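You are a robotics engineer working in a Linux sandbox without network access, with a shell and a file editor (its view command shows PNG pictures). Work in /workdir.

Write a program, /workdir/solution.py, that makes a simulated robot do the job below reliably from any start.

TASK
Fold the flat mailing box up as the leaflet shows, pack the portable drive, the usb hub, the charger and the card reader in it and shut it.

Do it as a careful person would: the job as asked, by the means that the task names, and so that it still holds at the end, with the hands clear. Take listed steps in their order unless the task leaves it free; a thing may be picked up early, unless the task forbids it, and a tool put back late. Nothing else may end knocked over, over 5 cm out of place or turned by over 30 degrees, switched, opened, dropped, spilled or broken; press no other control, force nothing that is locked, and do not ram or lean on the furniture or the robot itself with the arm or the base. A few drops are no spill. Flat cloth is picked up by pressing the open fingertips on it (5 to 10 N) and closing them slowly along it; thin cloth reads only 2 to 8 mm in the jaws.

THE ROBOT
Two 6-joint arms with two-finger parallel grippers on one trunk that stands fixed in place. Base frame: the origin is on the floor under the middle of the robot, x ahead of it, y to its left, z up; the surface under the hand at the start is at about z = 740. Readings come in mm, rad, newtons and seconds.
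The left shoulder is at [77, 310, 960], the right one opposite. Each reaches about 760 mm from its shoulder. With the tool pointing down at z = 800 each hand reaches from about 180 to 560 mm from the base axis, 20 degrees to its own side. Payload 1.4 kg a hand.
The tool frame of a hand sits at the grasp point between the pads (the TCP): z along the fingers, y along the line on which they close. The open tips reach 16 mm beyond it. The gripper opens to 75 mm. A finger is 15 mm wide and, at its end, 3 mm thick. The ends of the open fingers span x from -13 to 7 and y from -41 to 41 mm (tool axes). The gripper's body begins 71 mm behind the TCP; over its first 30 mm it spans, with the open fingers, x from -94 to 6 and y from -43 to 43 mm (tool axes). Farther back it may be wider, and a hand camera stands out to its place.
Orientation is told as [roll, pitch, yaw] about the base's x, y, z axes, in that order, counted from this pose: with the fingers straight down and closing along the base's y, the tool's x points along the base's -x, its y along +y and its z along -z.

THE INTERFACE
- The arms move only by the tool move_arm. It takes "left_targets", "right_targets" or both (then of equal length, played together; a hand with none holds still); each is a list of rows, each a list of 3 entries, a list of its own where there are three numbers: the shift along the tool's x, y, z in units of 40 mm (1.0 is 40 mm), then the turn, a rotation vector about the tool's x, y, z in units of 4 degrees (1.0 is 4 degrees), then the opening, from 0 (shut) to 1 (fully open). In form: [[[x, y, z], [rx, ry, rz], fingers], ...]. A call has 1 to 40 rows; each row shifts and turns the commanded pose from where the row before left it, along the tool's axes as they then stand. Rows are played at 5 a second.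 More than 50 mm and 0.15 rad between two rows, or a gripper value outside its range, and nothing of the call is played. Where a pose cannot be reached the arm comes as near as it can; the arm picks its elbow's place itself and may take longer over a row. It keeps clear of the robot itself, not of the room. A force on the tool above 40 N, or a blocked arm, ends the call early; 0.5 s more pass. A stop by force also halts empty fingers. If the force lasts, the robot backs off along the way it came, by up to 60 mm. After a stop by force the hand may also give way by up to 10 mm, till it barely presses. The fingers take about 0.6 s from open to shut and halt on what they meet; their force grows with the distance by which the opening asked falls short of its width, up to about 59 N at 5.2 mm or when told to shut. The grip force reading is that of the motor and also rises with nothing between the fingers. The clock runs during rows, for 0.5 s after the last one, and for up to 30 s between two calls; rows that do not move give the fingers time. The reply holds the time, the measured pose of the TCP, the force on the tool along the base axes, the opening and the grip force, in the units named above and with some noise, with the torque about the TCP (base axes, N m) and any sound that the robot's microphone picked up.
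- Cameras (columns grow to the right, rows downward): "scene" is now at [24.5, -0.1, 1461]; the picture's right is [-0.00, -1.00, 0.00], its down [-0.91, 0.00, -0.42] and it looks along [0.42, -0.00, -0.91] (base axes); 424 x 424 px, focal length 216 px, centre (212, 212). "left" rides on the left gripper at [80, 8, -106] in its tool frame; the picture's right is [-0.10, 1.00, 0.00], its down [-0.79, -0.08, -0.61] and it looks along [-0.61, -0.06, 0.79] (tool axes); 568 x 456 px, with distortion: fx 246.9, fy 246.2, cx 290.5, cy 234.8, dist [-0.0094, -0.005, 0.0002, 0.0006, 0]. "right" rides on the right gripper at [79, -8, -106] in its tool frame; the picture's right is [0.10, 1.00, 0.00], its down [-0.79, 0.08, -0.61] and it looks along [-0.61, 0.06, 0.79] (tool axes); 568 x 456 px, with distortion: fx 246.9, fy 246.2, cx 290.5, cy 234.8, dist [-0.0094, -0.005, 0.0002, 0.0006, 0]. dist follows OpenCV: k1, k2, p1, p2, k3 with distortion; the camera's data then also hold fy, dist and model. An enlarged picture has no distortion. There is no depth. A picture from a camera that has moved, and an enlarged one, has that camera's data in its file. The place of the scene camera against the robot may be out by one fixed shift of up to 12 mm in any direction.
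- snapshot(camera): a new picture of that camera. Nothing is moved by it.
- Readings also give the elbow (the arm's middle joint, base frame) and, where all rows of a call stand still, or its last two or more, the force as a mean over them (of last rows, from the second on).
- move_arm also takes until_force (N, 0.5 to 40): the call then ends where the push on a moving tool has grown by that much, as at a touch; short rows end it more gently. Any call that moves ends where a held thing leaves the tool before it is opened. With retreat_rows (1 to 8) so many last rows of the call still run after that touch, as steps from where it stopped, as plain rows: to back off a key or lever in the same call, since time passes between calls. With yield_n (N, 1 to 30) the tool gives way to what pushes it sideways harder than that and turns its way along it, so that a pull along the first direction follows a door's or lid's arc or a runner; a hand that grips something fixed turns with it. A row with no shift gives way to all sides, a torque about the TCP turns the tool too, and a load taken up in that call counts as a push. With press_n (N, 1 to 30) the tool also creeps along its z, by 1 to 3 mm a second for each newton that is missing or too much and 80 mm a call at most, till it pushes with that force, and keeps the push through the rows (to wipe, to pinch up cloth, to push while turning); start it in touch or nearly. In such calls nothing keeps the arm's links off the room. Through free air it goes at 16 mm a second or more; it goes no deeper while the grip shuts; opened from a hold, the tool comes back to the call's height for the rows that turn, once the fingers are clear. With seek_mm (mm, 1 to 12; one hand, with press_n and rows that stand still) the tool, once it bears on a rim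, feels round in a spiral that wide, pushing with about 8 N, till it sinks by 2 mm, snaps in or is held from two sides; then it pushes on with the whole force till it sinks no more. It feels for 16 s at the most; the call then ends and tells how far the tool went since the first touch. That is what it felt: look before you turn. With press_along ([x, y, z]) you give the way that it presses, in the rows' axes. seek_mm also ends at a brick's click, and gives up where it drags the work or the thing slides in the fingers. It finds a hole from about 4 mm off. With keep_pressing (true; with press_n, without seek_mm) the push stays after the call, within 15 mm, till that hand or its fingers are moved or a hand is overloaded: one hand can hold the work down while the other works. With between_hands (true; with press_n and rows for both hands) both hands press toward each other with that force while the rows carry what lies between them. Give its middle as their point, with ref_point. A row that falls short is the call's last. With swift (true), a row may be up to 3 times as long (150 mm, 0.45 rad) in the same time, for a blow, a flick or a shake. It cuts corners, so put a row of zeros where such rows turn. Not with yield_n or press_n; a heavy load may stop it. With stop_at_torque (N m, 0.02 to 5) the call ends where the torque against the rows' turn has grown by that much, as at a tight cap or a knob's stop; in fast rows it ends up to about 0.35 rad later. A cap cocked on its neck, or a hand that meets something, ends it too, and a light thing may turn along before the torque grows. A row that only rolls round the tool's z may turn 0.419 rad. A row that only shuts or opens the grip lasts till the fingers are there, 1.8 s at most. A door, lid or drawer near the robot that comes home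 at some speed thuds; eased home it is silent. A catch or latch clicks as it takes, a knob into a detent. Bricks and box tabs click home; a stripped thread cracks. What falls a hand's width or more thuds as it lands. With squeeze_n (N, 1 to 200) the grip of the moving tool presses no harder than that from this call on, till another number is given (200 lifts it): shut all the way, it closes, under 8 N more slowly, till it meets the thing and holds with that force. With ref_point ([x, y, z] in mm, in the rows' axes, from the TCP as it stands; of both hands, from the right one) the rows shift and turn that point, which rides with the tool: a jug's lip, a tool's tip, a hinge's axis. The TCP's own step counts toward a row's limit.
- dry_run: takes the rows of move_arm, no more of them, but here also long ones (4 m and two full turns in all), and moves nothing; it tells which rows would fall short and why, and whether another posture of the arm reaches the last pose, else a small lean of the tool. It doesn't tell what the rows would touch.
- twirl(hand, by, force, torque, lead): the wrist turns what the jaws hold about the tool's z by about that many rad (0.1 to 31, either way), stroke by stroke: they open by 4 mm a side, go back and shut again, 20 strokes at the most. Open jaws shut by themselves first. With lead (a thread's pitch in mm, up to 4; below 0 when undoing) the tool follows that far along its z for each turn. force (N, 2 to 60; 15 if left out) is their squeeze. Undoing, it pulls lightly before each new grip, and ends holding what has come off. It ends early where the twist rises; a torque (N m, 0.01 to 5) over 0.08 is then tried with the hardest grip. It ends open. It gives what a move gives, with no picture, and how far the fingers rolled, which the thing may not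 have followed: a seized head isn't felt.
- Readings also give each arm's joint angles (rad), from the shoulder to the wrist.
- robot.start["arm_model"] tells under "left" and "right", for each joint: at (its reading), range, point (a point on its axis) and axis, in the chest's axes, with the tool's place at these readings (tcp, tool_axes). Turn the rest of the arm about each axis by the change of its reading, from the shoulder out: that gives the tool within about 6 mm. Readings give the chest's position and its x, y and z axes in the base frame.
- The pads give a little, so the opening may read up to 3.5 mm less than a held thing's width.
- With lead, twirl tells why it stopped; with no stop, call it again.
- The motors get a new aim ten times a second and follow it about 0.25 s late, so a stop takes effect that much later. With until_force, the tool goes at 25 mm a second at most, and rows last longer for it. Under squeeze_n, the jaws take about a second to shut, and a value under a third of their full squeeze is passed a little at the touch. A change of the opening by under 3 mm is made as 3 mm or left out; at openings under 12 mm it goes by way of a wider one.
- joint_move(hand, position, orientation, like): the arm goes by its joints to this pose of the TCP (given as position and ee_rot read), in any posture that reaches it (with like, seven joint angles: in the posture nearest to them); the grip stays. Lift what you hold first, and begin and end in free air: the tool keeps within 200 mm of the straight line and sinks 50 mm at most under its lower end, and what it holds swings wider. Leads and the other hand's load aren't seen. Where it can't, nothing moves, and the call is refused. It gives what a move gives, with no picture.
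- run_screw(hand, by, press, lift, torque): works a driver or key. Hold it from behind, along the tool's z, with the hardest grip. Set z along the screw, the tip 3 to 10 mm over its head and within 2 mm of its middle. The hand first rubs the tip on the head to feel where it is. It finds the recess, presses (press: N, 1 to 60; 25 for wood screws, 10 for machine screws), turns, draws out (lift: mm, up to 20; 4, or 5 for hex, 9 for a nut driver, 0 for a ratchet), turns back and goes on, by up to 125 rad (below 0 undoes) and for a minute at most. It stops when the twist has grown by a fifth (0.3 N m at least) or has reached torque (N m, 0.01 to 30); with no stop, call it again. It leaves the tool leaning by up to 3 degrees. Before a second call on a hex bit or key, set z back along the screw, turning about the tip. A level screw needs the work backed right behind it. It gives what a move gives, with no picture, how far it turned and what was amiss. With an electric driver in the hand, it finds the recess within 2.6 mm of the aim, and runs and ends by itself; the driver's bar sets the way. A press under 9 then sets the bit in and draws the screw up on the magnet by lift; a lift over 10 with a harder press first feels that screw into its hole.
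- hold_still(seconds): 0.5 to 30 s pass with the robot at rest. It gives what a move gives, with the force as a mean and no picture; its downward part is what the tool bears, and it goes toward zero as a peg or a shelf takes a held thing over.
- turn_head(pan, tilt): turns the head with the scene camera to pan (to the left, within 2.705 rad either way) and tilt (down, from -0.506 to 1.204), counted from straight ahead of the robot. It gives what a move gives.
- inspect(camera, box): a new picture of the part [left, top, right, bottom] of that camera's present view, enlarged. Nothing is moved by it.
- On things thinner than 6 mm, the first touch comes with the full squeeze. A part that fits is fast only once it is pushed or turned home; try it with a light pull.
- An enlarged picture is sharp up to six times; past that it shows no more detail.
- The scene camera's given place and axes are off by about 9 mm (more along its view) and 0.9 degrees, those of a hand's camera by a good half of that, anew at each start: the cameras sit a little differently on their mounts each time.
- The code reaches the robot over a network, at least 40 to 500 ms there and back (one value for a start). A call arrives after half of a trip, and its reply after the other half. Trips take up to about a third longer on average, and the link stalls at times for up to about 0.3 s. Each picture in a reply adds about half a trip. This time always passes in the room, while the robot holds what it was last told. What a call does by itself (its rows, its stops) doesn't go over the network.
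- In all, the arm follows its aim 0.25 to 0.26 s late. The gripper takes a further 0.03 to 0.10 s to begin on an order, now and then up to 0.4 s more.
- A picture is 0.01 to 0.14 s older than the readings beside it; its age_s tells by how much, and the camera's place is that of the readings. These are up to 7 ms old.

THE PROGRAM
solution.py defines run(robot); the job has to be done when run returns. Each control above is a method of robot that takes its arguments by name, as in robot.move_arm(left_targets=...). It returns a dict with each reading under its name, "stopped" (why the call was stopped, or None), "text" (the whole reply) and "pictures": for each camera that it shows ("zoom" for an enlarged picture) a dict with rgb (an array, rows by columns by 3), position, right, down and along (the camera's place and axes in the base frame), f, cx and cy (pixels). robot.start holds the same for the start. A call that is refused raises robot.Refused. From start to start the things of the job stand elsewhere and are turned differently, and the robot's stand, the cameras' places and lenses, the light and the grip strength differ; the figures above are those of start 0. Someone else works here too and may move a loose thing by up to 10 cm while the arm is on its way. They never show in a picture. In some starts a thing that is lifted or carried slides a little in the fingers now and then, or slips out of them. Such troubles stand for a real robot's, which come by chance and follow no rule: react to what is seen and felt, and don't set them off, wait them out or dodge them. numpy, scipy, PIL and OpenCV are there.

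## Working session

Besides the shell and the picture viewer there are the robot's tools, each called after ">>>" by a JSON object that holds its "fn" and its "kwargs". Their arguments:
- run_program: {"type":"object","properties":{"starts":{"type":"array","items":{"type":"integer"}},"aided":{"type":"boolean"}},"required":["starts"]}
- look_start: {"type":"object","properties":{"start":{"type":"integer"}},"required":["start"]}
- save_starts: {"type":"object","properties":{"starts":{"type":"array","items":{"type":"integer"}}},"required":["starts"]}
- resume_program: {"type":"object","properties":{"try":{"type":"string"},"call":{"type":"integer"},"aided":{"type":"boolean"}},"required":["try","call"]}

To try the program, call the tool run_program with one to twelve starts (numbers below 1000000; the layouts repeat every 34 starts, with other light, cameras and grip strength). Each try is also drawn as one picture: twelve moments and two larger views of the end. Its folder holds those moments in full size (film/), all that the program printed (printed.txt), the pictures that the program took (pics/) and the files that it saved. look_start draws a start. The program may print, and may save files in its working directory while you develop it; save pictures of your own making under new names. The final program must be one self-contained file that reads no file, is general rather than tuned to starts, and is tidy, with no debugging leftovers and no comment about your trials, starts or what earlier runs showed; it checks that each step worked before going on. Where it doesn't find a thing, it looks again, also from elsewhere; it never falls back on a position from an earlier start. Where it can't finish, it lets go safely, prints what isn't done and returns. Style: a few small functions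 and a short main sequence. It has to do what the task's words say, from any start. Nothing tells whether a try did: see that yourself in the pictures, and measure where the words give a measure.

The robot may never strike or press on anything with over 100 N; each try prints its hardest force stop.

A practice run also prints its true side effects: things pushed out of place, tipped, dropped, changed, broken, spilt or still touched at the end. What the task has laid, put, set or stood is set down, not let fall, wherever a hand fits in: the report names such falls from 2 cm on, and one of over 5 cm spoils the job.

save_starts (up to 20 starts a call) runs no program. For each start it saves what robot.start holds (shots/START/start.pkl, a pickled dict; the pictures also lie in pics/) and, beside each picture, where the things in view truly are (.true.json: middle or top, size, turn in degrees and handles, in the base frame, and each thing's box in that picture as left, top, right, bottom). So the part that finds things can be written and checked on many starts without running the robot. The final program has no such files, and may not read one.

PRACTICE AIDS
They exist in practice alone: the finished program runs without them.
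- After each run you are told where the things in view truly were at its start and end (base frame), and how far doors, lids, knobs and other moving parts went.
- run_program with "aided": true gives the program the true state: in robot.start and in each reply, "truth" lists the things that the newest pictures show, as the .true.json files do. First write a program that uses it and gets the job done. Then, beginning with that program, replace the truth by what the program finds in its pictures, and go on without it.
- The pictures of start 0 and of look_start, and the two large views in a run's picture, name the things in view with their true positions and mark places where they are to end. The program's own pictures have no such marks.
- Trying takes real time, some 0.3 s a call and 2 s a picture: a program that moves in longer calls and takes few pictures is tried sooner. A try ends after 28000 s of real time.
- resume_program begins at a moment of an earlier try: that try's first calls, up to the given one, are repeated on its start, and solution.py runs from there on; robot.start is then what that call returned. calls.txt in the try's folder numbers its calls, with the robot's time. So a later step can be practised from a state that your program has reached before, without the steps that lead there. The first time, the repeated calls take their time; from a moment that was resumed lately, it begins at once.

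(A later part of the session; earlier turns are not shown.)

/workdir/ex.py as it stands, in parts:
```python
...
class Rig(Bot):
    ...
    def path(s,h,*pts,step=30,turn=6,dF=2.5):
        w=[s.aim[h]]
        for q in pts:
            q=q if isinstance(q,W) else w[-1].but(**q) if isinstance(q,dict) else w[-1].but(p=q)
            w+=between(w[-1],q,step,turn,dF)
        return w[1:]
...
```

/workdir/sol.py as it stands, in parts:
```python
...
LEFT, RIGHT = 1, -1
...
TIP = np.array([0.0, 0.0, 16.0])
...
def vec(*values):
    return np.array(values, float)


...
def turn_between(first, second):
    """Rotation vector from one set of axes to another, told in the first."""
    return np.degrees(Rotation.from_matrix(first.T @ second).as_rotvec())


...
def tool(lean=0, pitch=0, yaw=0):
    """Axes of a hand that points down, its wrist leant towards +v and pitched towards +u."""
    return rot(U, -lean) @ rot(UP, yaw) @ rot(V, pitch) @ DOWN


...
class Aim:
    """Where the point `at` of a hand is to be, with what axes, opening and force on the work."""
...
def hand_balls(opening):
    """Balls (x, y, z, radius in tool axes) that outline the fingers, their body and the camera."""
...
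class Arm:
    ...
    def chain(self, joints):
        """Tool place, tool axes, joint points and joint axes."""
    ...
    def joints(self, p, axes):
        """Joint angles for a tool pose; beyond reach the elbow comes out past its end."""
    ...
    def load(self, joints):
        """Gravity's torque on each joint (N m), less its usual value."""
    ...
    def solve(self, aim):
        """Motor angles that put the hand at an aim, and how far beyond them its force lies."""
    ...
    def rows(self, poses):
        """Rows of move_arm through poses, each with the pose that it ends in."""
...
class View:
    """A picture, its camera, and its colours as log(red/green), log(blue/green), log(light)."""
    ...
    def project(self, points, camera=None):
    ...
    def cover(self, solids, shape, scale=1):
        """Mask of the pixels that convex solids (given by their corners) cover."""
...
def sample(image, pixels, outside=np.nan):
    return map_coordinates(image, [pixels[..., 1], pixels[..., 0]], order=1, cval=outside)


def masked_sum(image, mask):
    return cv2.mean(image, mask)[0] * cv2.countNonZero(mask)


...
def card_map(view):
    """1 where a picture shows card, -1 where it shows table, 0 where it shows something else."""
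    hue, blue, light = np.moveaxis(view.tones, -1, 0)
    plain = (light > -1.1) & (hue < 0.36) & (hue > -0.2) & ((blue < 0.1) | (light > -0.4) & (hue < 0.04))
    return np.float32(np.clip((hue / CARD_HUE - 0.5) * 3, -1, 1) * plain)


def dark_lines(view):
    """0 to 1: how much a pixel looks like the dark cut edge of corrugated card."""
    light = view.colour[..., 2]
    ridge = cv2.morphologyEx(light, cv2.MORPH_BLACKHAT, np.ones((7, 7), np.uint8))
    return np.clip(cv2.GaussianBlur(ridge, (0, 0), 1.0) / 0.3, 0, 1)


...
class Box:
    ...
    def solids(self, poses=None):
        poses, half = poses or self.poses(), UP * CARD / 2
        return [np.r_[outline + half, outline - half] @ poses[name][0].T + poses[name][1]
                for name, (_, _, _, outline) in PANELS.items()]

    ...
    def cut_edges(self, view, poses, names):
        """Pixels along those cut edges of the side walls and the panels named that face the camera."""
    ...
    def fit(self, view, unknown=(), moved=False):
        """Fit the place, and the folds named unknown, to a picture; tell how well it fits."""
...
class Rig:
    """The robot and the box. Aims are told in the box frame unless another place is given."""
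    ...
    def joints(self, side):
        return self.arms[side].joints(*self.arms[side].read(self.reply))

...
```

View /workdir/tmp/a.png

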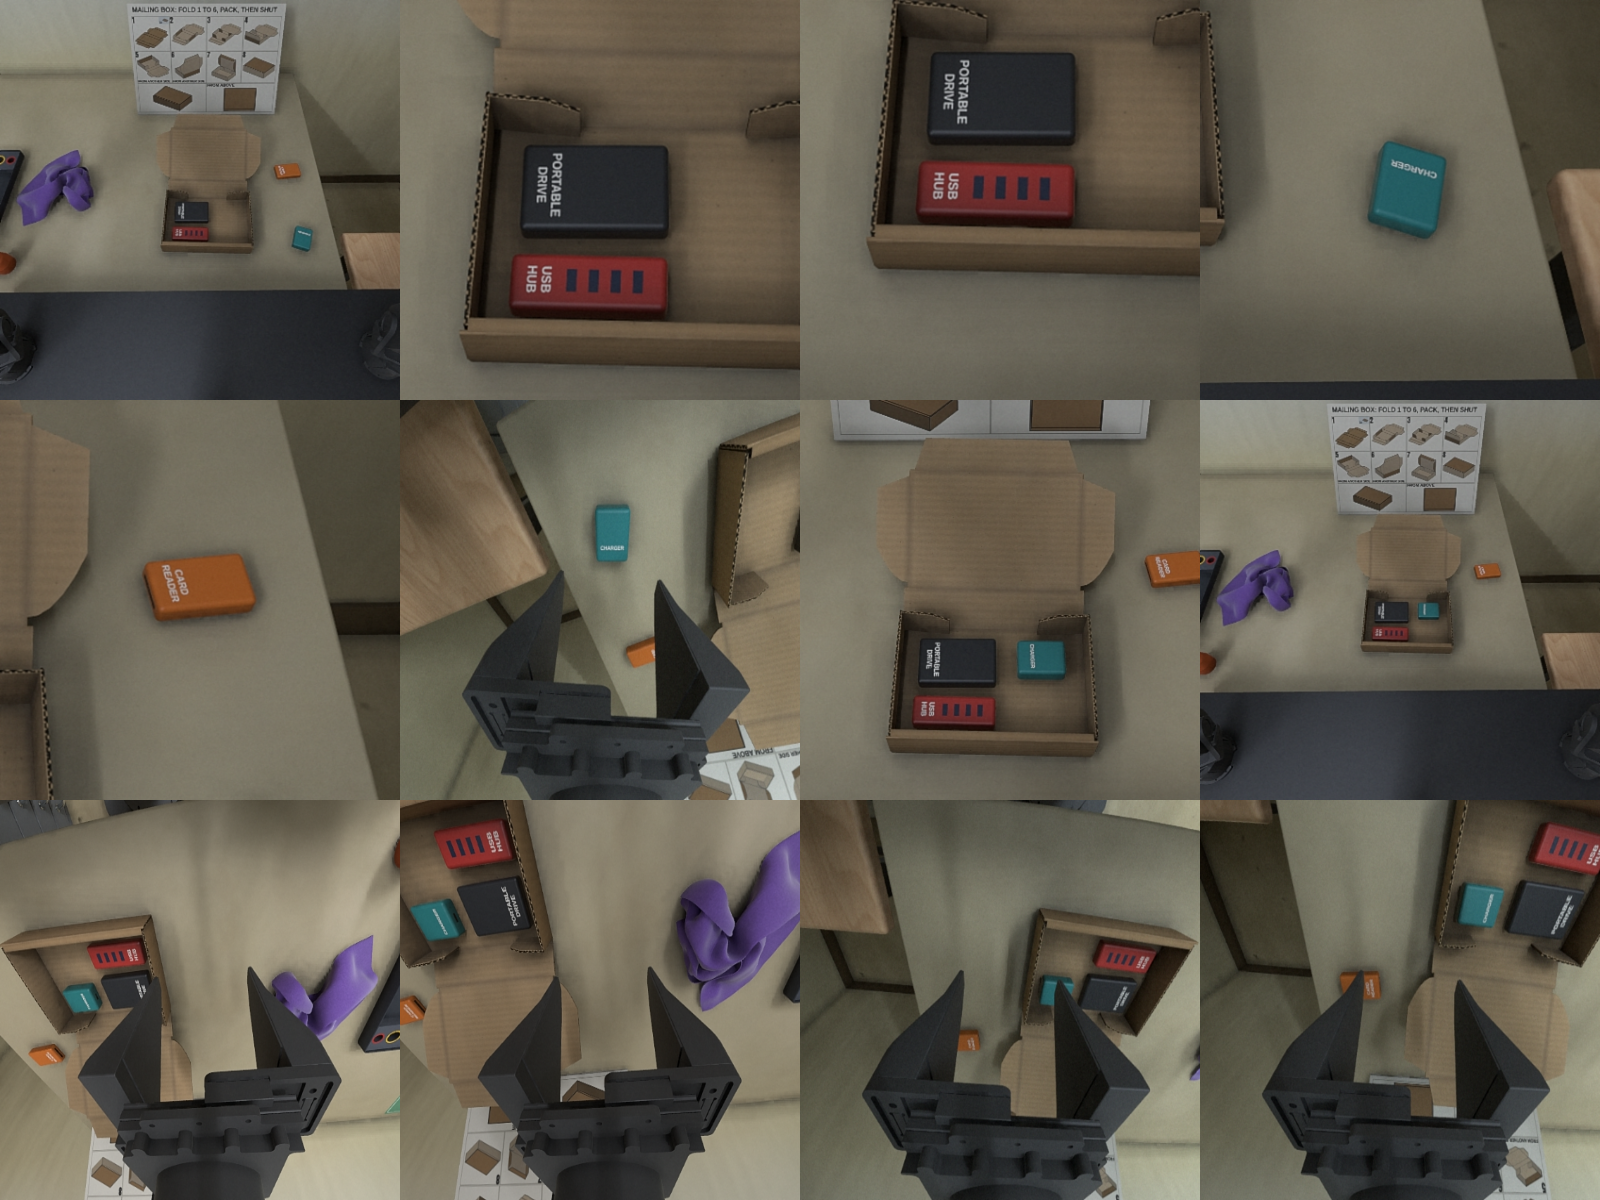

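```bash
cd /workdir && sed -n 1,75p src/g_tray.py; cat > tmp/t.py <<'EOF'
import sys,pickle; sys.path.insert(0,'/workdir')
import sol,copy,numpy as np
from sol import *
np.set_printoptions(precision=1,suppress=True,linewidth=200)
S=pickle.load(open('runs/098_start10/rigs.pkl','rb')); print(list(S))
st=S[list(S)[-1]]; arm=st['arms'][LEFT]; box=st['box']
print(arm.errors)
EOF
python3 tmp/t.py; sed -n 170,175p runs/098_start10/calls.txt | cut -c1-300; ls runs/098_start10; grep -n "dry_run" *.py tmp/*.py | head
```

```text
# ------------------------------------------------------------------------------------ steps 2 to 6
# Card springs back by about half of what it is folded, so every crease is folded well past its goal.

def side_is_up(box, side):
    return box.folds['side', side] > 68


def pry_side(rig, side, height):
    """Push on a flat side wall's cut edge and lift it by friction, so that a finger fits under it."""
    inward, held = -side * V, rig.aim(-side).F

    def edge(angle, push, lift):
        up, normal = wall_axes(side, angle)
        return dict(p=vec(0, side * SIDE_WALL, height) + 45 * up, F=lift * normal - push * up)

    rig.move_both({side: [edge(0, 13, -3)], -side: [dict(F=held - 6.5 * inward)]}, force_step=2)
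    rig.move(side, edge(0, 13, 0), edge(10, 13, 3), *[edge(angle, 13, 5) for angle in (20, 30, 40, 48)],
             step=1.5, force_step=1, slack=99)
    rig.move_both({side: [edge(35, 3, 1), dict(p=(0, side * 155, 20), F=NO_FORCE)], -side: [dict(F=held)]},
                  step=8, force_step=3)


def fold_side(rig, side):
    """One hand holds the base down; the other gets under the side wall and folds it right over."""
    def under(angle, force, radius=36, inwards=0):
        up, normal = wall_axes(side, angle)
        return dict(p=vec(0, side * (SIDE_WALL + 2 * up[2]), CARD / 2 - 3 * normal[2]) + radius * up,
                    F=force * normal - inwards * up)

    hold_down(rig, -side, (0, -side * 58, CARD), 22, 15, -10)
    finger = Aim((0, side * 155, 0), leaning(side, -2, 0), at=(0, -2 * side, 16))
    height = touch_table(rig, side, finger, -side * 8 * V)
    if rig.box.folds['side', side] < 20:
        pry_side(rig, side, height)
    low = rig.first_reachable(side, (finger.but(p=(0, side * 155, height + 2 + pitch / 10), R=leaning(side, 30, pitch))
                                     for pitch in range(0, 26, 5)))
    rig.move(side, low, dict(p=low.p - side * 10 * V, F=-side * 3 * V), step=6)
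    rig.move(side, under(20, 4, 41, 4), under(30, 4, 40, 4), under(45, 5, 38, 2), under(60, 5),
             dict(under(70, 4), R=leaning(side, 20, 0)), step=5)
    rig.move(side, *[under(angle, 4) for angle in range(80, 131, 10)], under(140, 8), under(150, 15),
             under(164, 22), step=8)
    rig.move(side, under(130, 2), under(110, 0), (0, side * 110, 70), step=12, force_step=4)
    lift_off(rig, -side)
    rig.box.folds |= {('side', side): 83, ('front ear', side): -36, ('back ear', side): -36}


def turn_ear(rig, side, end, start, flipped=False):
    """Take an ear between the nearly shut fingers and turn it as far as the wrist goes; tell where it rests."""
    up, inward = wall_axes(side, 82)
    axis, crease = np.cross(end * U, inward), vec(68.2 * end, side * SIDE_WALL, CARD / 2) + 26 * up
    radius, pitch = (35, -18) if flipped else (35, -10) if end > 0 else (47, 0)

    def fork(angle, opening, force=0, ahead=0):
        axes = tool(side * 8, pitch * np.clip((110 - angle) / 70, 0, 1), 180 * flipped)
        return Aim(crease + rot(axis, angle) @ U * end * radius + inward * np.clip(angle / 10 - 10, 0, 5),
                   rot(axis, angle + ahead) @ axes, opening, force * rot(axis, angle) @ inward, (3, 0, 16))

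    def loose(angle, opening):
        return rig.first_reachable(side, (fork(angle, opening, 0, ahead) for ahead in range(0, 33, 3)), 45)

    come_down(rig, side, loose(start, 36 if flipped else 48), 45)
    angles = [angle for angle in np.arange(start + 25, 161, 5) if rig.can(side, fork(angle, 6, 1.5))]
    if not angles:
        raise Trouble('the wrist cannot turn the ear')
    rig.move(side, loose(start + 5, 24), loose(start + 12, 12), loose(start + 20, 6), turn=7)
    rig.move(side, *[fork(angle, 6, 1.5) for angle in angles], turn=7)
    rest = 0.57 * (angles[-1] - 10)
    rig.move(side, *[loose(angle, 6) for angle in np.linspace(angles[-1], rest, 6)], dict(g=30),
             loose(rest, 30).shifted(45 * UP), turn=8)
    return rest


def pinch_back_ear(rig, side):
    """Pinch a back ear flat against its side wall."""
    up, inward = wall_axes(side, 85)
[5.3, 98.6, 188.2, 214.9, 230.9, 246.9, 263.1, 279.0, 297.5, 313.4, 329.1, 344.8]
[ 0.2  0.5  0.4  1.7  0.6 -0.7  6.1 -3.5  4.8  0.1 -1.   0.   4.3 -0.4 -4.8  0.2 -0.1  1.  -0.   0.   0.   0.7  1.4 -0.9]
170 216.4 s inspect
171 216.8 s inspect
172 222.9 s move_arm
173 225.1 s move_arm
174 225.9 s joint_move
175 226.7 s joint_move
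calls.txt
film
film.png
finds.pkl
looks.pkl
pics
printed.txt
rigs.pkl
solution.py
trace.txt
```

```bash
cd /workdir && cat > solution.py <<'EOF'
import sys; sys.path.insert(0,'/workdir')
from harness import *
def run(robot):
    rig=Rig(robot); rng=np.random.default_rng(0); out=[]; t0=time.time()
    while len(out)<420 and time.time()-t0<420:
        side=LEFT if len(out)%3 else RIGHT; arm=rig.arms[side]
        R=tool(side*rng.uniform(-15,45),rng.uniform(-35,35),side*rng.uniform(-110,110)*rng.choice([0.3,1]))
        y=side*rng.uniform(-150,380); z=rng.uniform(725,800) if rng.random()<0.6 else rng.uniform(800,900); g=float(rng.choice([0,75]))
        xs=[x for x in np.arange(400,90,-10.) if arm.solve(Aim((x,y,z),R,g))[2]>0.05]
        if len(xs)<8 or xs[0]<330 or np.any(np.diff(xs)<-11): continue
        poses=[(vec(xs[0],y,950)-R@TIP*0,R)]+[(vec(x,y,z)-R@TIP,R) for x in xs]
        p,A=arm.told[:2]; rows=[]
        for q,B in poses:
            rows.append([(A.T@(q-p)/40).tolist(),(turn_between(A,B)/4).tolist(),g/75]); p,A=q,B
        try: r=robot.dry_run(**{arm.name+'_targets':rows})
        except robot.Refused as e: print(e); continue
        out.append((side,poses,g,r['text']))
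        if len(out)<3: print(r['text'][:700])
    pickle.dump((out,robot.start['arm_model'],{s:a.base for s,a in rig.arms.items()}),open('dry.pkl','wb')); print(len(out),time.time()-t0)
EOF
```

```text
(no output)
```

>>> {"fn": "run_program", "kwargs": {"starts": [10], "aided": true}}

```text
start 10: the program ran to its end; ended at 45 s after 420 calls; force stops 0; side effects: none; picture: runs/099_start10/film.png
truly, at the start (base frame, mm): flat mailing box middle [342.0, -123.0, 741.0], turned -63.0 degrees; portable drive middle [321.0, 105.0, 748.0], turned 22.0 degrees; flat mailing box inside top [344.0, -122.0, 743.0], turned -63.0 degrees; usb hub middle [197.0, 65.0, 749.0], turned -1.0 degrees; charger middle [240.0, -370.0, 750.0], turned -116.0 degrees; card reader middle [490.0, -347.0, 748.0], turned 153.0 degrees; flat mailing box left side middle [286.0, -12.0, 741.0], turned to 0.0 degrees (shut 90.0, open 0.0); flat mailing box left front ear middle [200.0, -56.0, 741.0], turned to -0.0 degrees (shut 90.0, open 0.0); flat mailing box left back ear middle [370.0, 30.0, 741.0], turned to 0.0 degrees (shut 90.0, open 0.0); flat mailing box right front ear middle [313.0, -277.0, 741.0], turned to -0.0 degrees (shut 90.0, open 0.0); flat mailing box wall top middle [235.0, -177.0, 741.0], turned to -0.0 degrees (shut 90.0, open 0.0); flat mailing box front wall middle [259.0, -165.0, 741.0], turned to -0.0 degrees (shut 90.0, open 0.0); flat mailing box inner wall middle [213.0, -189.0, 741.0], turned to 0.0 degrees (shut 90.0, open 0.0); flat mailing box right side middle [399.0, -233.0, 741.0], turned to 0.0 degrees (shut 90.0, open 0.0); flat mailing box back wall middle [426.0, -80.0, 741.0], turned to -0.0 degrees (shut 90.0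, open 0.0); flat mailing box left lid wing middle [456.0, 64.0, 741.0], turned to 0.0 degrees (shut 90.0, open 0.0)
truly, at the end (base frame, mm): flat mailing box middle [342.0, -123.0, 741.0], turned -63.0 degrees; portable drive middle [321.0, 105.0, 748.0], turned 22.0 degrees; flat mailing box inside top [344.0, -122.0, 743.0], turned -63.0 degrees; usb hub middle [197.0, 65.0, 749.0], turned -1.0 degrees; charger middle [240.0, -370.0, 750.0], turned -116.0 degrees; card reader middle [490.0, -347.0, 748.0], turned 153.0 degrees; flat mailing box left side middle [286.0, -12.0, 741.0], turned to 0.0 degrees (shut 90.0, open 0.0); flat mailing box left front ear middle [200.0, -56.0, 741.0], turned to -0.0 degrees (shut 90.0, open 0.0); flat mailing box left back ear middle [370.0, 30.0, 741.0], turned to 0.0 degrees (shut 90.0, open 0.0); flat mailing box right front ear middle [313.0, -277.0, 741.0], turned to -0.0 degrees (shut 90.0, open 0.0); flat mailing box wall top middle [235.0, -177.0, 741.0], turned to -0.0 degrees (shut 90.0, open 0.0); flat mailing box front wall middle [259.0, -165.0, 741.0], turned to -0.0 degrees (shut 90.0, open 0.0); flat mailing box inner wall middle [213.0, -189.0, 741.0], turned to 0.0 degrees (shut 90.0, open 0.0); flat mailing box right side middle [399.0, -233.0, 741.0], turned to 0.0 degrees (shut 90.0, open 0.0); flat mailing box back wall middle [426.0, -80.0, 741.0], turned to -0.0 degrees (shut 90.0, open 0.0); flat mailing box left lid wing middle [456.0, 64.0, 741.0], turned to 0.0 degrees (shut 90.0, open 0.0)
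truly, parts that move: flat mailing box left side turns from 90 (shut) to 0 (open) degrees: 0 at the start, 0 to 0 on the way, 0 at the end; flat mailing box left front ear turns from 90 (shut) to 0 (open) degrees: -0 at the start, -0 to -0 on the way, -0 at the end; flat mailing box left back ear turns from 90 (shut) to 0 (open) degrees: 0 at the start, 0 to 0 on the way, 0 at the end; flat mailing box right front ear turns from 90 (shut) to 0 (open) degrees: -0 at the start, -0 to -0 on the way, -0 at the end; flat mailing box wall top turns from 90 (shut) to 0 (open) degrees: -0 at the start, -0 to -0 on the way, -0 at the end; flat mailing box front wall turns from 90 (shut) to 0 (open) degrees: -0 at the start, -0 to -0 on the way, -0 at the end; flat mailing box inner wall turns from 90 (shut) to 0 (open) degrees: 0 at the start, 0 to 0 on the way, 0 at the end; flat mailing box right side turns from 90 (shut) to 0 (open) degrees: 0 at the start, 0 to 0 on the way, 0 at the end
right hand would fall short: row 26, 27, 28, 29, 30, 31, 32 (row 26: the arm would meet the robot's body; short by 7.0 mm and 0.0 rad; no clear posture reaches the last pose from here)
left hand would fall short: row 23, 24, 25, 26, 27, 28, 29, 30, 31, 32 (row 23: the arm would meet the robot's body; short by 6.0 mm and 0.0 rad; no clear posture reaches the last pose from here)
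420 282.12948775291443
```

```bash
cd /workdir && cat > tmp/body.py <<'EOF'
import sys,pickle,re; sys.path.insert(0,'/workdir')
import numpy as np, collections
from sol import *
np.set_printoptions(precision=0,suppress=True,linewidth=200)
out,model,bases=pickle.load(open('runs/099_start10/dry.pkl','rb'))
S=pickle.load(open('runs/098_start10/rigs.pkl','rb')); arms=S[list(S)[-1]]['arms']
B=[]; why=collections.Counter(); OK=[]
for side,poses,g,text in out:
    m=re.search(r'\(row (\d+): ([^;]*); short by ([\d.]+) mm and ([\d.]+) rad',text)
    if not m: why['none']+=1; OK.append((side,*poses[-1],g)); continue
    k=int(m.group(1))-1; why[m.group(2)+(' early' if k<2 else '')]+=1
    if 'body' in m.group(2) and k>=2:
        p,R=poses[k]; B.append((side,p+U*min(float(m.group(3)),10),R,g,float(m.group(3)),float(m.group(4))))
if __name__=='__main__':
    print(why,bases)
    rows=[]
    for side,p,R,g,s,a in B:
        b=hand_balls(g); P=p+b[:,:3]@R.T; d=np.hypot(np.maximum(P[:,0]-150,0),np.maximum(P[:,2]-830,0))-b[:,3]; k=d.argmin()
        j=arms[side].joints(p,R); pts=arms[side].chain(j)[2]
        rows.append((d[k],f"{side:2d} g{g:2.0f} d{d[k]:4.0f} ball{b[k,:3]} at{P[k]} cam{p+R@vec(82,0,-108)} wrist{pts[4]} w3{pts[3]} s{s} {a}"))
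    rows.sort()
    for d,r in rows[::8]: print(r)
EOF
python3 tmp/body.py
```

```text
Counter({"the arm would meet the robot's body": 242, 'joint 4 at its end (1 is at the shoulder) early': 117, 'the arm would meet the other arm early': 37, 'none': 21, 'the arm would meet the other arm': 2, "the arm can't take that pose from this posture early": 1}) {1: array([ 60., 300., 960.]), -1: array([  60., -300.,  960.])}
 1 g 0 d -25 ball[  82.    0. -108.] at[ 91. 443. 800.] cam[ 91. 443. 800.] wrist[173. 506. 892.] w3[192. 540. 955.] s9.0 0.0
 1 g 0 d   7 ball[  82.    0. -108.] at[182.  95. 785.] cam[182.  95. 785.] wrist[268. 152. 878.] w3[226. 182. 930.] s12.0 0.0
 1 g 0 d   9 ball[  82.    0. -108.] at[183.  15. 839.] cam[183.  15. 839.] wrist[287.  10. 932.] w3[265.  38. 996.] s12.0 0.0
 1 g75 d  11 ball[  4.  45. -45.] at[169. 113. 832.] cam[ 84.  97. 899.] wrist[202. 128. 965.] w3[ 182.  152. 1032.] s10.0 0.0
 1 g75 d  12 ball[  4.  47. -65.] at[172. 183. 807.] cam[122. 127. 874.] wrist[238. 196. 909.] w3[227. 202. 982.] s4.0 0.0
 1 g75 d  12 ball[  82.    0. -108.] at[180. 155. 853.] cam[180. 155. 853.] wrist[288. 110. 927.] w3[ 285.  112. 1000.] s10.0 0.0
-1 g75 d  13 ball[  82.    0. -108.] at[ 128. -250.  868.] cam[ 128. -250.  868.] wrist[ 239. -298.  934.] w3[ 233. -298. 1008.] s4.0 0.0
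 1 g75 d  14 ball[  4.  45. -45.] at[171. 426. 838.] cam[100. 382. 910.] wrist[192. 468. 968.] w3[ 200.  479. 1040.] s12.0 0.0
-1 g75 d  15 ball[  82.    0. -108.] at[ 190. -122.  832.] cam[ 190. -122.  832.] wrist[ 272. -205.  907.] w3[ 230. -224.  964.] s7.0 0.0
 1 g 0 d  16 ball[  82.    0. -108.] at[191.  85. 830.] cam[191.  85. 830.] wrist[274.  89. 941.] w3[ 272.   91. 1015.] s11.0 0.0
 1 g 0 d  17 ball[  82.    0. -108.] at[183.  93. 855.] cam[183.  93. 855.] wrist[273.  99. 961.] w3[ 270.  101. 1035.] s12.0 0.0
-1 g 0 d  17 ball[  82.    0. -108.] at[ 185. -111.  854.] cam[ 185. -111.  854.] wrist[ 293. -139.  937.] w3[ 266. -158. 1003.] s5.0 0.0
 1 g75 d  19 ball[  4. -39.  15.] at[ 169. -135.  840.] cam[ 89. -22. 902.] wrist[208.   0. 971.] w3[ 189.   39. 1031.] s10.0 0.0
 1 g75 d  20 ball[  82.    0. -108.] at[129. 263. 875.] cam[129. 263. 875.] wrist[226. 296. 968.] w3[ 205.  296. 1039.] s9.0 0.0
 1 g 0 d  20 ball[  82.    0. -108.] at[195. 161. 825.] cam[195. 161. 825.] wrist[256. 260. 901.] w3[216. 268. 963.] s6.0 0.0
-1 g75 d  21 ball[  82.    0. -108.] at[ 117. -428.  876.] cam[ 117. -428.  876.] wrist[ 203. -383.  975.] w3[ 193. -377. 1049.] s11.0 0.0
 1 g75 d  23 ball[  82.    0. -108.] at[194. 119. 849.] cam[194. 119. 849.] wrist[256. 186. 953.] w3[ 250.  190. 1026.] s11.0 0.0
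 1 g75 d  23 ball[ 4. 39. 15.] at[172. -67. 844.] cam[ 59. -85. 942.] wrist[ 155.  -43. 1033.] w3[ 147.  -15. 1101.] s12.0 0.0
 1 g 0 d  24 ball[  4.  -6. -25.] at[180. 345. 838.] cam[106. 395. 909.] wrist[228. 382. 974.] w3[ 238.  386. 1048.] s5.0 0.0
 1 g 0 d  26 ball[4. 2. 5.] at[173.  10. 848.] cam[ 64.  71. 905.] wrist[162. 116. 991.] w3[ 138.  160. 1045.] s13.0 0.0
 1 g 0 d  29 ball[  82.    0. -108.] at[204.  29. 822.] cam[204.  29. 822.] wrist[221. -36. 943.] w3[ 203.    2. 1003.] s5.0 0.0
-1 g 0 d  31 ball[  4.  -6. -25.] at[ 187. -378.  829.] cam[ 128. -352.  923.] wrist[ 243. -421.  960.] w3[ 254. -428. 1033.] s12.0 0.0
-1 g 0 d  33 ball[ 4. -2. 15.] at[ 185. -165.  804.] cam[ 159. -232.  931.] wrist[ 277. -298.  900.] w3[ 306. -297.  968.] s9.0 0.0
-1 g 0 d  37 ball[ -2. -37. -80.] at[ 196. -245.  819.] cam[ 214. -173.  880.] wrist[ 258. -304.  876.] w3[ 273. -304.  948.] s4.0 0.0
-1 g75 d  42 ball[  4. -39.  15.] at[ 194. -207.  835.] cam[ 137. -285.  950.] wrist[ 253. -241. 1014.] w3[ 259. -239. 1088.] s6.0 0.0
-1 g 0 d  45 ball[ 4.  2. 15.] at[ 197. -281.  835.] cam[ 170. -399.  915.] wrist[ 232. -324. 1014.] w3[ 242. -325. 1088.] s12.0 0.0
 1 g 0 d  47 ball[-86.  37. -80.] at[187. 438. 872.] cam[234. 273. 904.] wrist[226. 401. 959.] w3[ 226.  401. 1033.] s13.0 0.0
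-1 g 0 d  51 ball[-86. -37. -80.] at[ 195. -331.  870.] cam[ 189. -196.  980.] wrist[ 221. -331.  970.] w3[ 228. -332. 1043.] s11.0 0.0
-1 g 0 d  59 ball[ 4. -4. -5.] at[204. -82. 864.] cam[108. -85. 951.] wrist[ 188. -190.  992.] w3[ 154. -219. 1052.] s6.0 0.0
-1 g75 d  65 ball[  4. -39.  15.] at[ 158. -345.  897.] cam[ 112. -298. 1033.] wrist[ 235. -349. 1073.] w3[ 245. -351. 1146.] s6.0 0.0
-1 g75 d  95 ball[  4. -40.   5.] at[ 244. -250.  862.] cam[ 147. -284.  961.] wrist[ 263. -314. 1031.] w3[ 255. -313. 1105.] s4.0 0.0
```

```bash
cd /workdir && cat > tmp/body2.py <<'EOF'
import sys; sys.path.insert(0,'/workdir/tmp')
from body import *
from scipy.optimize import least_squares
P=np.array([b[1] for b in B]); R=np.array([b[2] for b in B]); G=np.array([b[3] for b in B]); SD=np.array([b[0] for b in B])
# list residuals of simple model against y, to see the body's shape
def dist(Q,X,Z): 
    dx,dz=Q[...,0]-X,Q[...,2]-Z
    return np.hypot(np.maximum(dx,0),np.maximum(dz,0))+np.minimum(np.maximum(dx,dz),0)
def balls(t,g):
    b=np.array(t[2:]).reshape(-1,5); y=b[:,1]+b[:,4]*g/75
    return np.r_[np.c_[b[:,0],y,b[:,2:4]],np.c_[b[:,0],-y,b[:,2:4]]]
def res(t,ret=False):
    d=np.zeros(len(P)); K=np.zeros(len(P),int); W=np.zeros((len(P),3))
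    for g in (0,75):
        b=balls(t,g); m=G==g; Q=P[m][:,None]+np.einsum('nij,kj->nki',R[m],b[:,:3]); D=dist(Q,t[0],t[1])-b[:,3]; d[m]=D.min(1); K[m]=D.argmin(1)%(len(b)//2); W[m]=Q[np.arange(m.sum()),D.argmin(1)]
    return (d,K,W) if ret else np.r_[d,(t-t0)*0.08]
t0=np.array([150,830]+[82,5,-108,35,0]+[0,2,10,20,37]+[0,5,-25,20,37]+[-5,10,-60,22,35]+[-44,0,-90,55,0]+[-44,0,-140,45,0]+[-80,35,-80,25,0]+[45,0,-130,25,0],float)
s=least_squares(res,t0,loss='soft_l1',f_scale=2); t=s.x
s=least_squares(res,t,loss='cauchy',f_scale=2); t=s.x
d,K,W=res(t,True); print(t[:2]); 
for k,b in enumerate(t[2:].reshape(-1,5)): print(k,b,(K==k).sum(),np.percentile(d[K==k],[0,10,50,90,100]) if (K==k).any() else '')
for i in np.argsort(-abs(d))[:45]: print(f'{d[i]:.0f}',SD[i],G[i],K[i],W[i],'tcp',P[i],'cam',P[i]+R[i]@vec(82,0,-108),'z',R[i][:,2]*100)
EOF
python3 tmp/body2.py
```

```text
[147. 853.]
0 [  80.   13. -127.   33.   -2.] 96 [-83.  -7.  -0.   5.  62.]
1 [-25.  19.  -2.  53.  -2.] 60 [-16.  -7.   1.  33.  97.]
2 [ -2.  54. -54.  27.   1.] 68 [-4. -2.  0.  9. 50.]
3 [  5.  20. -68.  15.  45.] 8 [-6. -2. -0.  1.  1.]
4 [-44.  -0. -90.  55.  -0.] 0 
5 [ -44.    0. -140.   45.    0.] 0 
6 [-90.  45. -57.  35.  -0.] 10 [-3. -1.  0.  1.  1.]
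7 [  45.    0. -130.   25.    0.] 0 
97 -1 75.0 1 [ 281. -318.  920.] tcp [ 260. -338.  911.] cam [ 138. -328.  969.] z [ 45. -19. -87.]
-83 1 0.0 0 [ 86. 465. 803.] tcp [212. 387. 774.] cam [ 91. 443. 800.] z [ 46. -67. -59.]
73 -1 75.0 1 [ 269. -234.  886.] tcp [ 242. -220.  889.] cam [ 147. -284.  961.] z [ 13.  57. -81.]
62 1 75.0 0 [142. 285. 949.] tcp [255. 228. 868.] cam [146. 267. 937.] z [ 29. -46. -84.]
56 1 75.0 1 [242. 389. 907.] tcp [229. 362. 909.] cam [120. 352. 989.] z [ 38. -31. -87.]
-52 1 0.0 0 [128. 347. 783.] tcp [217. 233. 739.] cam [138. 341. 763.] z [ 16. -74. -65.]
50 1 0.0 2 [213. 343. 892.] tcp [243. 287. 849.] cam [149. 267. 945.] z [ 19. -13. -97.]
49 -1 0.0 1 [ 249. -211.  838.] tcp [ 226. -232.  829.] cam [ 140. -268.  927.] z [  5.  26. -97.]
-48 -1 75.0 0 [ 133. -183.  779.] tcp [251. -93. 754.] cam [ 144. -177.  762.] z [ 41.  72. -56.]
-43 -1 0.0 0 [ 137. -298.  786.] tcp [ 262. -215.  775.] cam [ 150. -291.  769.] z [ 48.  76. -45.]
39 -1 75.0 1 [ 238. -172.  866.] tcp [ 216. -187.  851.] cam [ 110. -224.  927.] z [ 25.  33. -91.]
33 1 75.0 1 [221. 199. 897.] tcp [198. 219. 893.] cam [ 124.  254. 1001.] z [ -7. -22. -97.]
33 1 75.0 1 [233. 270. 857.] tcp [216. 292. 846.] cam [114. 337. 923.] z [ 26. -20. -95.]
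30 1 75.0 2 [202. 395. 868.] tcp [220. 347. 810.] cam [139. 313. 913.] z [   3.    8. -100.]
30 1 75.0 0 [134. 313. 916.] tcp [210. 222. 824.] cam [132. 292. 910.] z [ -3. -68. -73.]
29 1 75.0 1 [229. 329. 853.] tcp [210. 305. 851.] cam [142. 270. 962.] z [ -8.   9. -99.]
-29 1 0.0 0 [124. 464. 857.] tcp [213. 379. 770.] cam [120. 448. 842.] z [ 22. -32. -92.]
27 1 75.0 2 [201. 391. 852.] tcp [224. 331. 809.] cam [136. 320. 911.] z [ 11. -16. -98.]
25 1 75.0 1 [222. 204. 875.] tcp [202. 226. 871.] cam [133. 267. 981.] z [-10. -18. -98.]
24 -1 75.0 2 [ 198. -217.  848.] tcp [ 211. -280.  805.] cam [ 139. -281.  920.] z [ -5. -21. -98.]
23 -1 0.0 0 [ 109. -249.  910.] tcp [ 233. -188.  851.] cam [ 114. -228.  902.] z [ 41.  52. -75.]
23 -1 75.0 1 [ 196. -337.  912.] tcp [ 178. -312.  915.] cam [ 112. -298. 1033.] z [-10.  13. -99.]
22 1 0.0 1 [199. 267. 908.] tcp [189. 237. 907.] cam [ 90. 205. 995.] z [ 31. -15. -94.]
22 -1 75.0 1 [ 197. -189.  909.] tcp [ 181. -215.  905.] cam [ 117. -265. 1014.] z [-10.  14. -99.]
19 -1 0.0 1 [ 218. -230.  865.] tcp [ 198. -255.  869.] cam [ 128. -254.  985.] z [ -8. -17. -98.]
19 -1 0.0 1 [ 219. -224.  843.] tcp [ 201. -250.  847.] cam [ 131. -255.  963.] z [ -7. -19. -98.]
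-17 1 75.0 0 [163. 303. 789.] tcp [227. 172. 755.] cam [173. 295. 771.] z [ 10. -74. -66.]
-16 1 0.0 1 [167. 239. 884.] tcp [151. 214. 895.] cam [  79.  237. 1008.] z [ -4. -45. -89.]
16 1 0.0 2 [169. 311. 890.] tcp [214. 280. 836.] cam [106. 218. 890.] z [ 39.  31. -86.]
-15 1 75.0 1 [ 84. 137. 891.] tcp [107. 154. 881.] cam [137. 268. 949.] z [ -7. -38. -92.]
-15 -1 75.0 1 [183. -69. 867.] tcp [163. -89. 856.] cam [ 104. -174.  945.] z [-18.  54. -82.]
14 -1 0.0 2 [ 188. -224.  848.] tcp [ 202. -286.  805.] cam [ 139. -290.  926.] z [-11. -24. -96.]
13 1 75.0 1 [164. 210. 917.] tcp [160. 237. 906.] cam [103. 330. 987.] z [  2. -32. -95.]
-12 -1 0.0 1 [172. -56. 885.] tcp [142. -54. 876.] cam [  63. -162.  898.] z [ 21.  70. -68.]
12 1 75.0 2 [187. 341. 825.] tcp [197. 280. 779.] cam [119. 276. 889.] z [ -1. -14. -99.]
11 1 0.0 0 [120. 354. 897.] tcp [216. 261. 827.] cam [118. 335. 885.] z [ 25. -47. -85.]
-10 1 0.0 0 [170.  66. 851.] tcp [262.  -6. 755.] cam [181.  72. 832.] z [ 21. -24. -95.]
-10 1 75.0 1 [171. -62. 889.] tcp [155. -40. 874.] cam [ 59.  28. 940.] z [ 22. -41. -89.]
10 1 0.0 1 [141. 194. 916.] tcp [164. 215. 910.] cam [174. 317. 999.] z [  3. -21. -98.]
-10 1 0.0 1 [ 184. -100.  876.] tcp [207. -87. 857.] cam [229.  46. 874.] z [-10. -71. -70.]
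-8 -1 0.0 0 [  88. -444.  878.] tcp [ 179. -356.  796.] cam [  88. -422.  871.] z [  9.  64. -76.]
8 1 75.0 1 [208. 217. 859.] tcp [194. 190. 852.] cam [ 89. 153. 928.] z [ 35.  -1. -94.]
-8 -1 75.0 0 [ 173. -453.  853.] tcp [ 282. -374.  787.] cam [ 175. -433.  845.] z [ 27.  61. -75.]
-8 1 0.0 0 [173. 158. 856.] tcp [299.  77. 850.] cam [186. 152. 839.] z [ 49. -77. -41.]
7 1 0.0 2 [181. 303. 852.] tcp [204. 241. 814.] cam [114. 238. 915.] z [ 12. -23. -96.]
```

```bash
cd /workdir && cat > tmp/t.py <<'EOF'
import sys,pickle; sys.path.insert(0,'/workdir')
import sol,copy,numpy as np
from sol import *
np.set_printoptions(precision=1,suppress=True,linewidth=200)
Ls=[L for L in pickle.load(open('runs/098_start10/looks.pkl','rb')) if L['unknown']]
L=Ls[0]; v=View(L['pic']); v.camera=L['camera']; b=copy.deepcopy(L['prior']); b.fit(v,L['unknown'])
cards, lines = cv2.resize(card_map(v), None, fx=2, fy=2), dark_lines(v)
def sc(box):
    poses=box.poses(); return masked_sum(cards, v.cover(box.solids(poses), cards.shape, 2)), 25*sample(lines, box.cut_edges(v, poses, L['unknown']), 0).sum()
f=copy.deepcopy(L['prior']); f.fit(v)
print(sc(b),b.folds[('side',-1)],sc(f))
ims=[]
for box in (b,f):
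    im=cv2.resize(L['pic']['rgb'][...,::-1].copy(),None,fx=2,fy=2)
    for s in box.solids():
        cv2.polylines(im,[np.int32(v.project(s[:len(s)//2])*2+1)],True,(0,255,0),1)
    ims.append(im)
ims.append(cv2.cvtColor(np.uint8((cards+1)*127),cv2.COLOR_GRAY2BGR))
cv2.imwrite('tmp/a.png',cv2.resize(np.hstack(ims),None,fx=0.6,fy=0.6,interpolation=cv2.INTER_AREA))
EOF
python3 tmp/t.py
```

```text
(237094.84223069993, np.float32(0.0)) 58.0 (237223.99115863442, np.float32(0.0))
```

View /workdir/tmp/a.png

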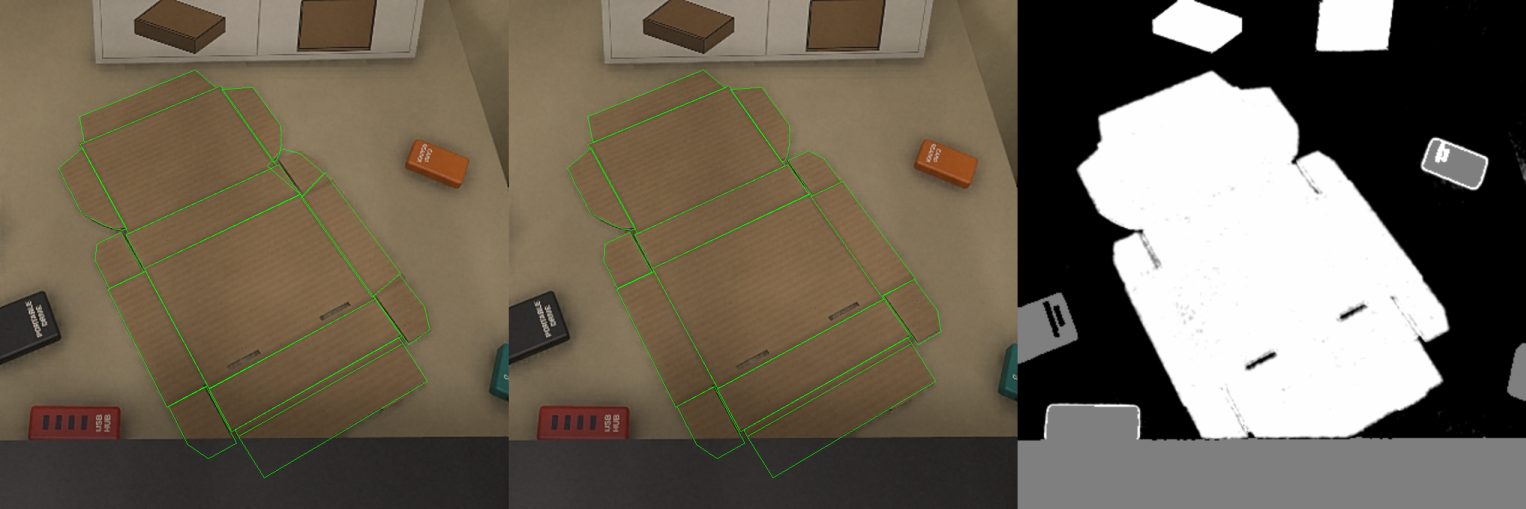

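```bash
cd /workdir && grep -h -E "LOOK.*[LR]S=.*" runs/09[058]*/trace.txt runs/08[5-9]*/trace.txt | grep -E "q[0-9.]+ .* [LR]S=[0-9-]+\([^)]*\) [LR]FE" | cut -c1-150; grep -n -B12 -A3 "side walls up" runs/09[0-5]*/trace.txt runs/08[5-9]*/trace.txt | cut -c1-200 | head -70
```

```text
167 t274 LOOK q0.82 [379.   25.5  -3.2] true-[1.  5.5 0.2] LS=83(82) LFE=-36(-35) LBE=-34(-35) 0.6s
193 t327 LOOK q0.84 [379.   25.8  -3.2] true-[1.  5.2 0.2] RS=83(84) RFE=-38(-37) RBE=-36(nan) 0.8s
195 t312 LOOK q0.84 [ 438.3 -112.2    7.5] true-[ 4.7  0.2 -0.5] RS=13(6) RFE=-38(-0) RBE=-4(nan) 0.6s
211 t358 LOOK q0.86 [ 438.6 -112.2    7.5] true-[ 4.4  0.2 -0.5] RS=80(80) RFE=-18(-18) RBE=-17(nan) 1.0s
245 t426 LOOK q0.80 [370.2 -79.2  -0.1] true-[5.8 0.2 0.1] LS=80(nan) LFE=-29(nan) LBE=-26(nan) 1.0s
167 t228 LOOK q0.78 [340.3   3.8  23.7] true-[ 7.7 -1.8  0.3] LS=83(82) LFE=-36(-35) LBE=-34(-35) 0.7s
201 t289 LOOK q0.85 [353.    2.5   0.4] true-[ 8.  -1.5  0.6] RS=79(79) RFE=-16(-16) RBE=-16(nan) 0.9s
201 t274 LOOK q0.86 [ 446.8 -147.     5.1] true-[ 4.2 -3.  -0.1] RS=81(81) RFE=-25(-24) RBE=-24(nan) 0.5s
235 t336 LOOK q0.77 [371.  -78.2  -0.1] true-[ 6.  -2.8  0.1] LS=80(nan) LFE=-26(nan) LBE=-22(nan) 0.8s
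223 t298 LOOK q0.76 [ 339.2 -121.1   27.2] true-[ 3.8  0.1 -0.2] RS=58(0) RFE=-2(0) RBE=28(nan) 0.8s
231 t313 LOOK q0.75 [ 339.9 -119.6   27.1] true-[ 4.1 -0.4 -0.1] RS=58(0) RFE=-2(0) RBE=41(nan) 0.8s
239 t329 LOOK q0.76 [ 340.2 -118.6   26.9] true-[ 3.8 -0.4 -0.9] RS=57(0) RFE=-1(0) RBE=32(nan) 0.8s
247 t345 LOOK q0.75 [ 340.2 -118.3   26.9] true-[ 3.8 -0.7 -0.9] RS=58(0) RFE=0(0) RBE=40(nan) 0.7s
201 t318 LOOK q0.74 [353.4 -34.5  25.1] true-[ 3.6 -1.5 -0.1] LS=100(nan) LFE=-18(nan) LBE=-14(-10) 1.3s
235 t389 LOOK q0.64 [350.8 -22.2  -0.1] true-[ 2.2 -1.8 -0.9] RS=81(82) RFE=-35(-34) RBE=-34(-34) 0.8s
187 t304 LOOK q0.88 [414.4  24.6 -29.1] true-[ 4.6 -1.6  0.1] RS=82(nan) RFE=-36(nan) RBE=-34(-36) 0.9s
221 t373 LOOK q0.83 [392.   24.   -0.3] true-[ 5.  -2.  -0.7] LS=83(82) LFE=-36(-35) LBE=-34(nan) 0.7s
233 t377 LOOK q0.86 [ 438.2 -112.3    7.3] true-[ 4.8  0.3 -0.3] RS=82(82) RFE=-37(-35) RBE=-34(nan) 0.8s
281 t469 LOOK q0.81 [390.2 -52.5   0.1] true-[ 5.8  0.5 -0.1] LS=82(nan) LFE=-31(-29) LBE=-28(nan) 0.5s
167 t231 LOOK q0.78 [340.7   3.7  23.6] true-[ 7.3 -1.7  0.4] LS=82(81) LFE=-32(-31) LBE=-32(-32) 0.6s
201 t294 LOOK q0.84 [352.5  26.    0.4] true-[ 7.5 -2.   0.6] RS=80(79) RFE=-19(-18) RBE=-18(nan) 0.7s
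181 t280 LOOK q0.82 [387.7 -63.   -7.6] true-[ 0.3 12.  -0.4] RS=84(84) RFE=-39(-38) RBE=-36(-38) 0.7s
215 t345 LOOK q0.83 [392.2 -52.    0. ] true-[ 0.8 13.   0. ] LS=82(nan) LFE=-35(-33) LBE=-32(nan) 0.9s
200 t278 LOOK q0.86 [ 446.4 -147.3    5.1] true-[ 4.6 -2.7 -0.1] RS=80(80) RFE=-23(-23) RBE=-22(nan) 0.8s
235 t338 LOOK q0.78 [391.8 -54.5  -0.2] true-[ 6.2 -2.5  0.2] LS=11(nan) LFE=7(0) LBE=-1(nan) 0.8s
251 t381 LOOK q0.79 [392.2 -55.   -0.4] true-[ 5.8 -3.  -0.6] LS=82(nan) LFE=-36(-34) LBE=-33(nan) 1.0s
runs/089_start7/trace.txt-64-216 HOVER usb hub q0.54 [567.  177.5  62.2] d[-1.  -0.5 -0.8] err[ 0  1 -4]
runs/089_start7/trace.txt-65-217 HOVER charger q0.40 [ 345.  -337.    79.5] d[ 1.  1. -9.] err[4 0 1]
runs/089_start7/trace.txt-66-218 HOVER card reader q0.72 [ 499.5 -369.5  146.2] d[ 0.5  0.  -0.8] err[ 4  0 -1]
runs/089_start7/trace.txt-67-220 hold_down:965 r[0 -60 11] lag[0 2 1] F[0 0 2]  
runs/089_start7/trace.txt-68-221 hold_down:966 r[-7 -64 -4] lag[7 6 7] F[1 2 21]  
runs/089_start7/trace.txt-69-223 come_down:975 l[-2 155 9] lag[2 0 1] F[0 0 -1]  
runs/089_start7/trace.txt-70-224 touch_table:981 l[-2 154 2] lag[2 -7 -2] F[-2 4 5]  
runs/089_start7/trace.txt-71-225 pry_side:1046 l[-1 140 3] lag[1 6 -1] F[-1 13 2] r[-5 -58 -3] lag[5 0 5] F[1 -5 22]  
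runs/089_start7/trace.txt-72-226 pry_side:1047 l[8 58 36] lag[-8 74 -1] F[1 0 0] LS=4 
runs/089_start7/trace.txt-73-227 pry_side:1049 l[-3 156 19] lag[3 -1 1] F[1 -1 0] r[-7 -62 -4] lag[7 4 6] F[1 1 20]  
runs/089_start7/trace.txt-74-228 fold_side:1067 l[1 143 6] lag[-1 2 -2] F[-2 4 1]  
runs/089_start7/trace.txt-75-229 fold_side:1068 l[6 93 48] lag[-6 23 -14] F[-2 0 0] LS=6 
runs/089_start7/trace.txt:76:folding the side walls up: the left hand is not where it should be
runs/089_start7/trace.txt-77-230 let_go:705 l[1 114 154] lag[-1 2 -119] F[0 0 0]  
runs/089_start7/trace.txt-78-232 let_go:705 r[-22 -78 109] lag[22 20 -107] F[0 0 -1]  
runs/089_start7/trace.txt-79-235 t338 LOOK q0.78 [391.8 -54.5  -0.2] true-[ 6.2 -2.5  0.2] LS=11(nan) LFE=7(0) LBE=-1(nan) 0.8s
```

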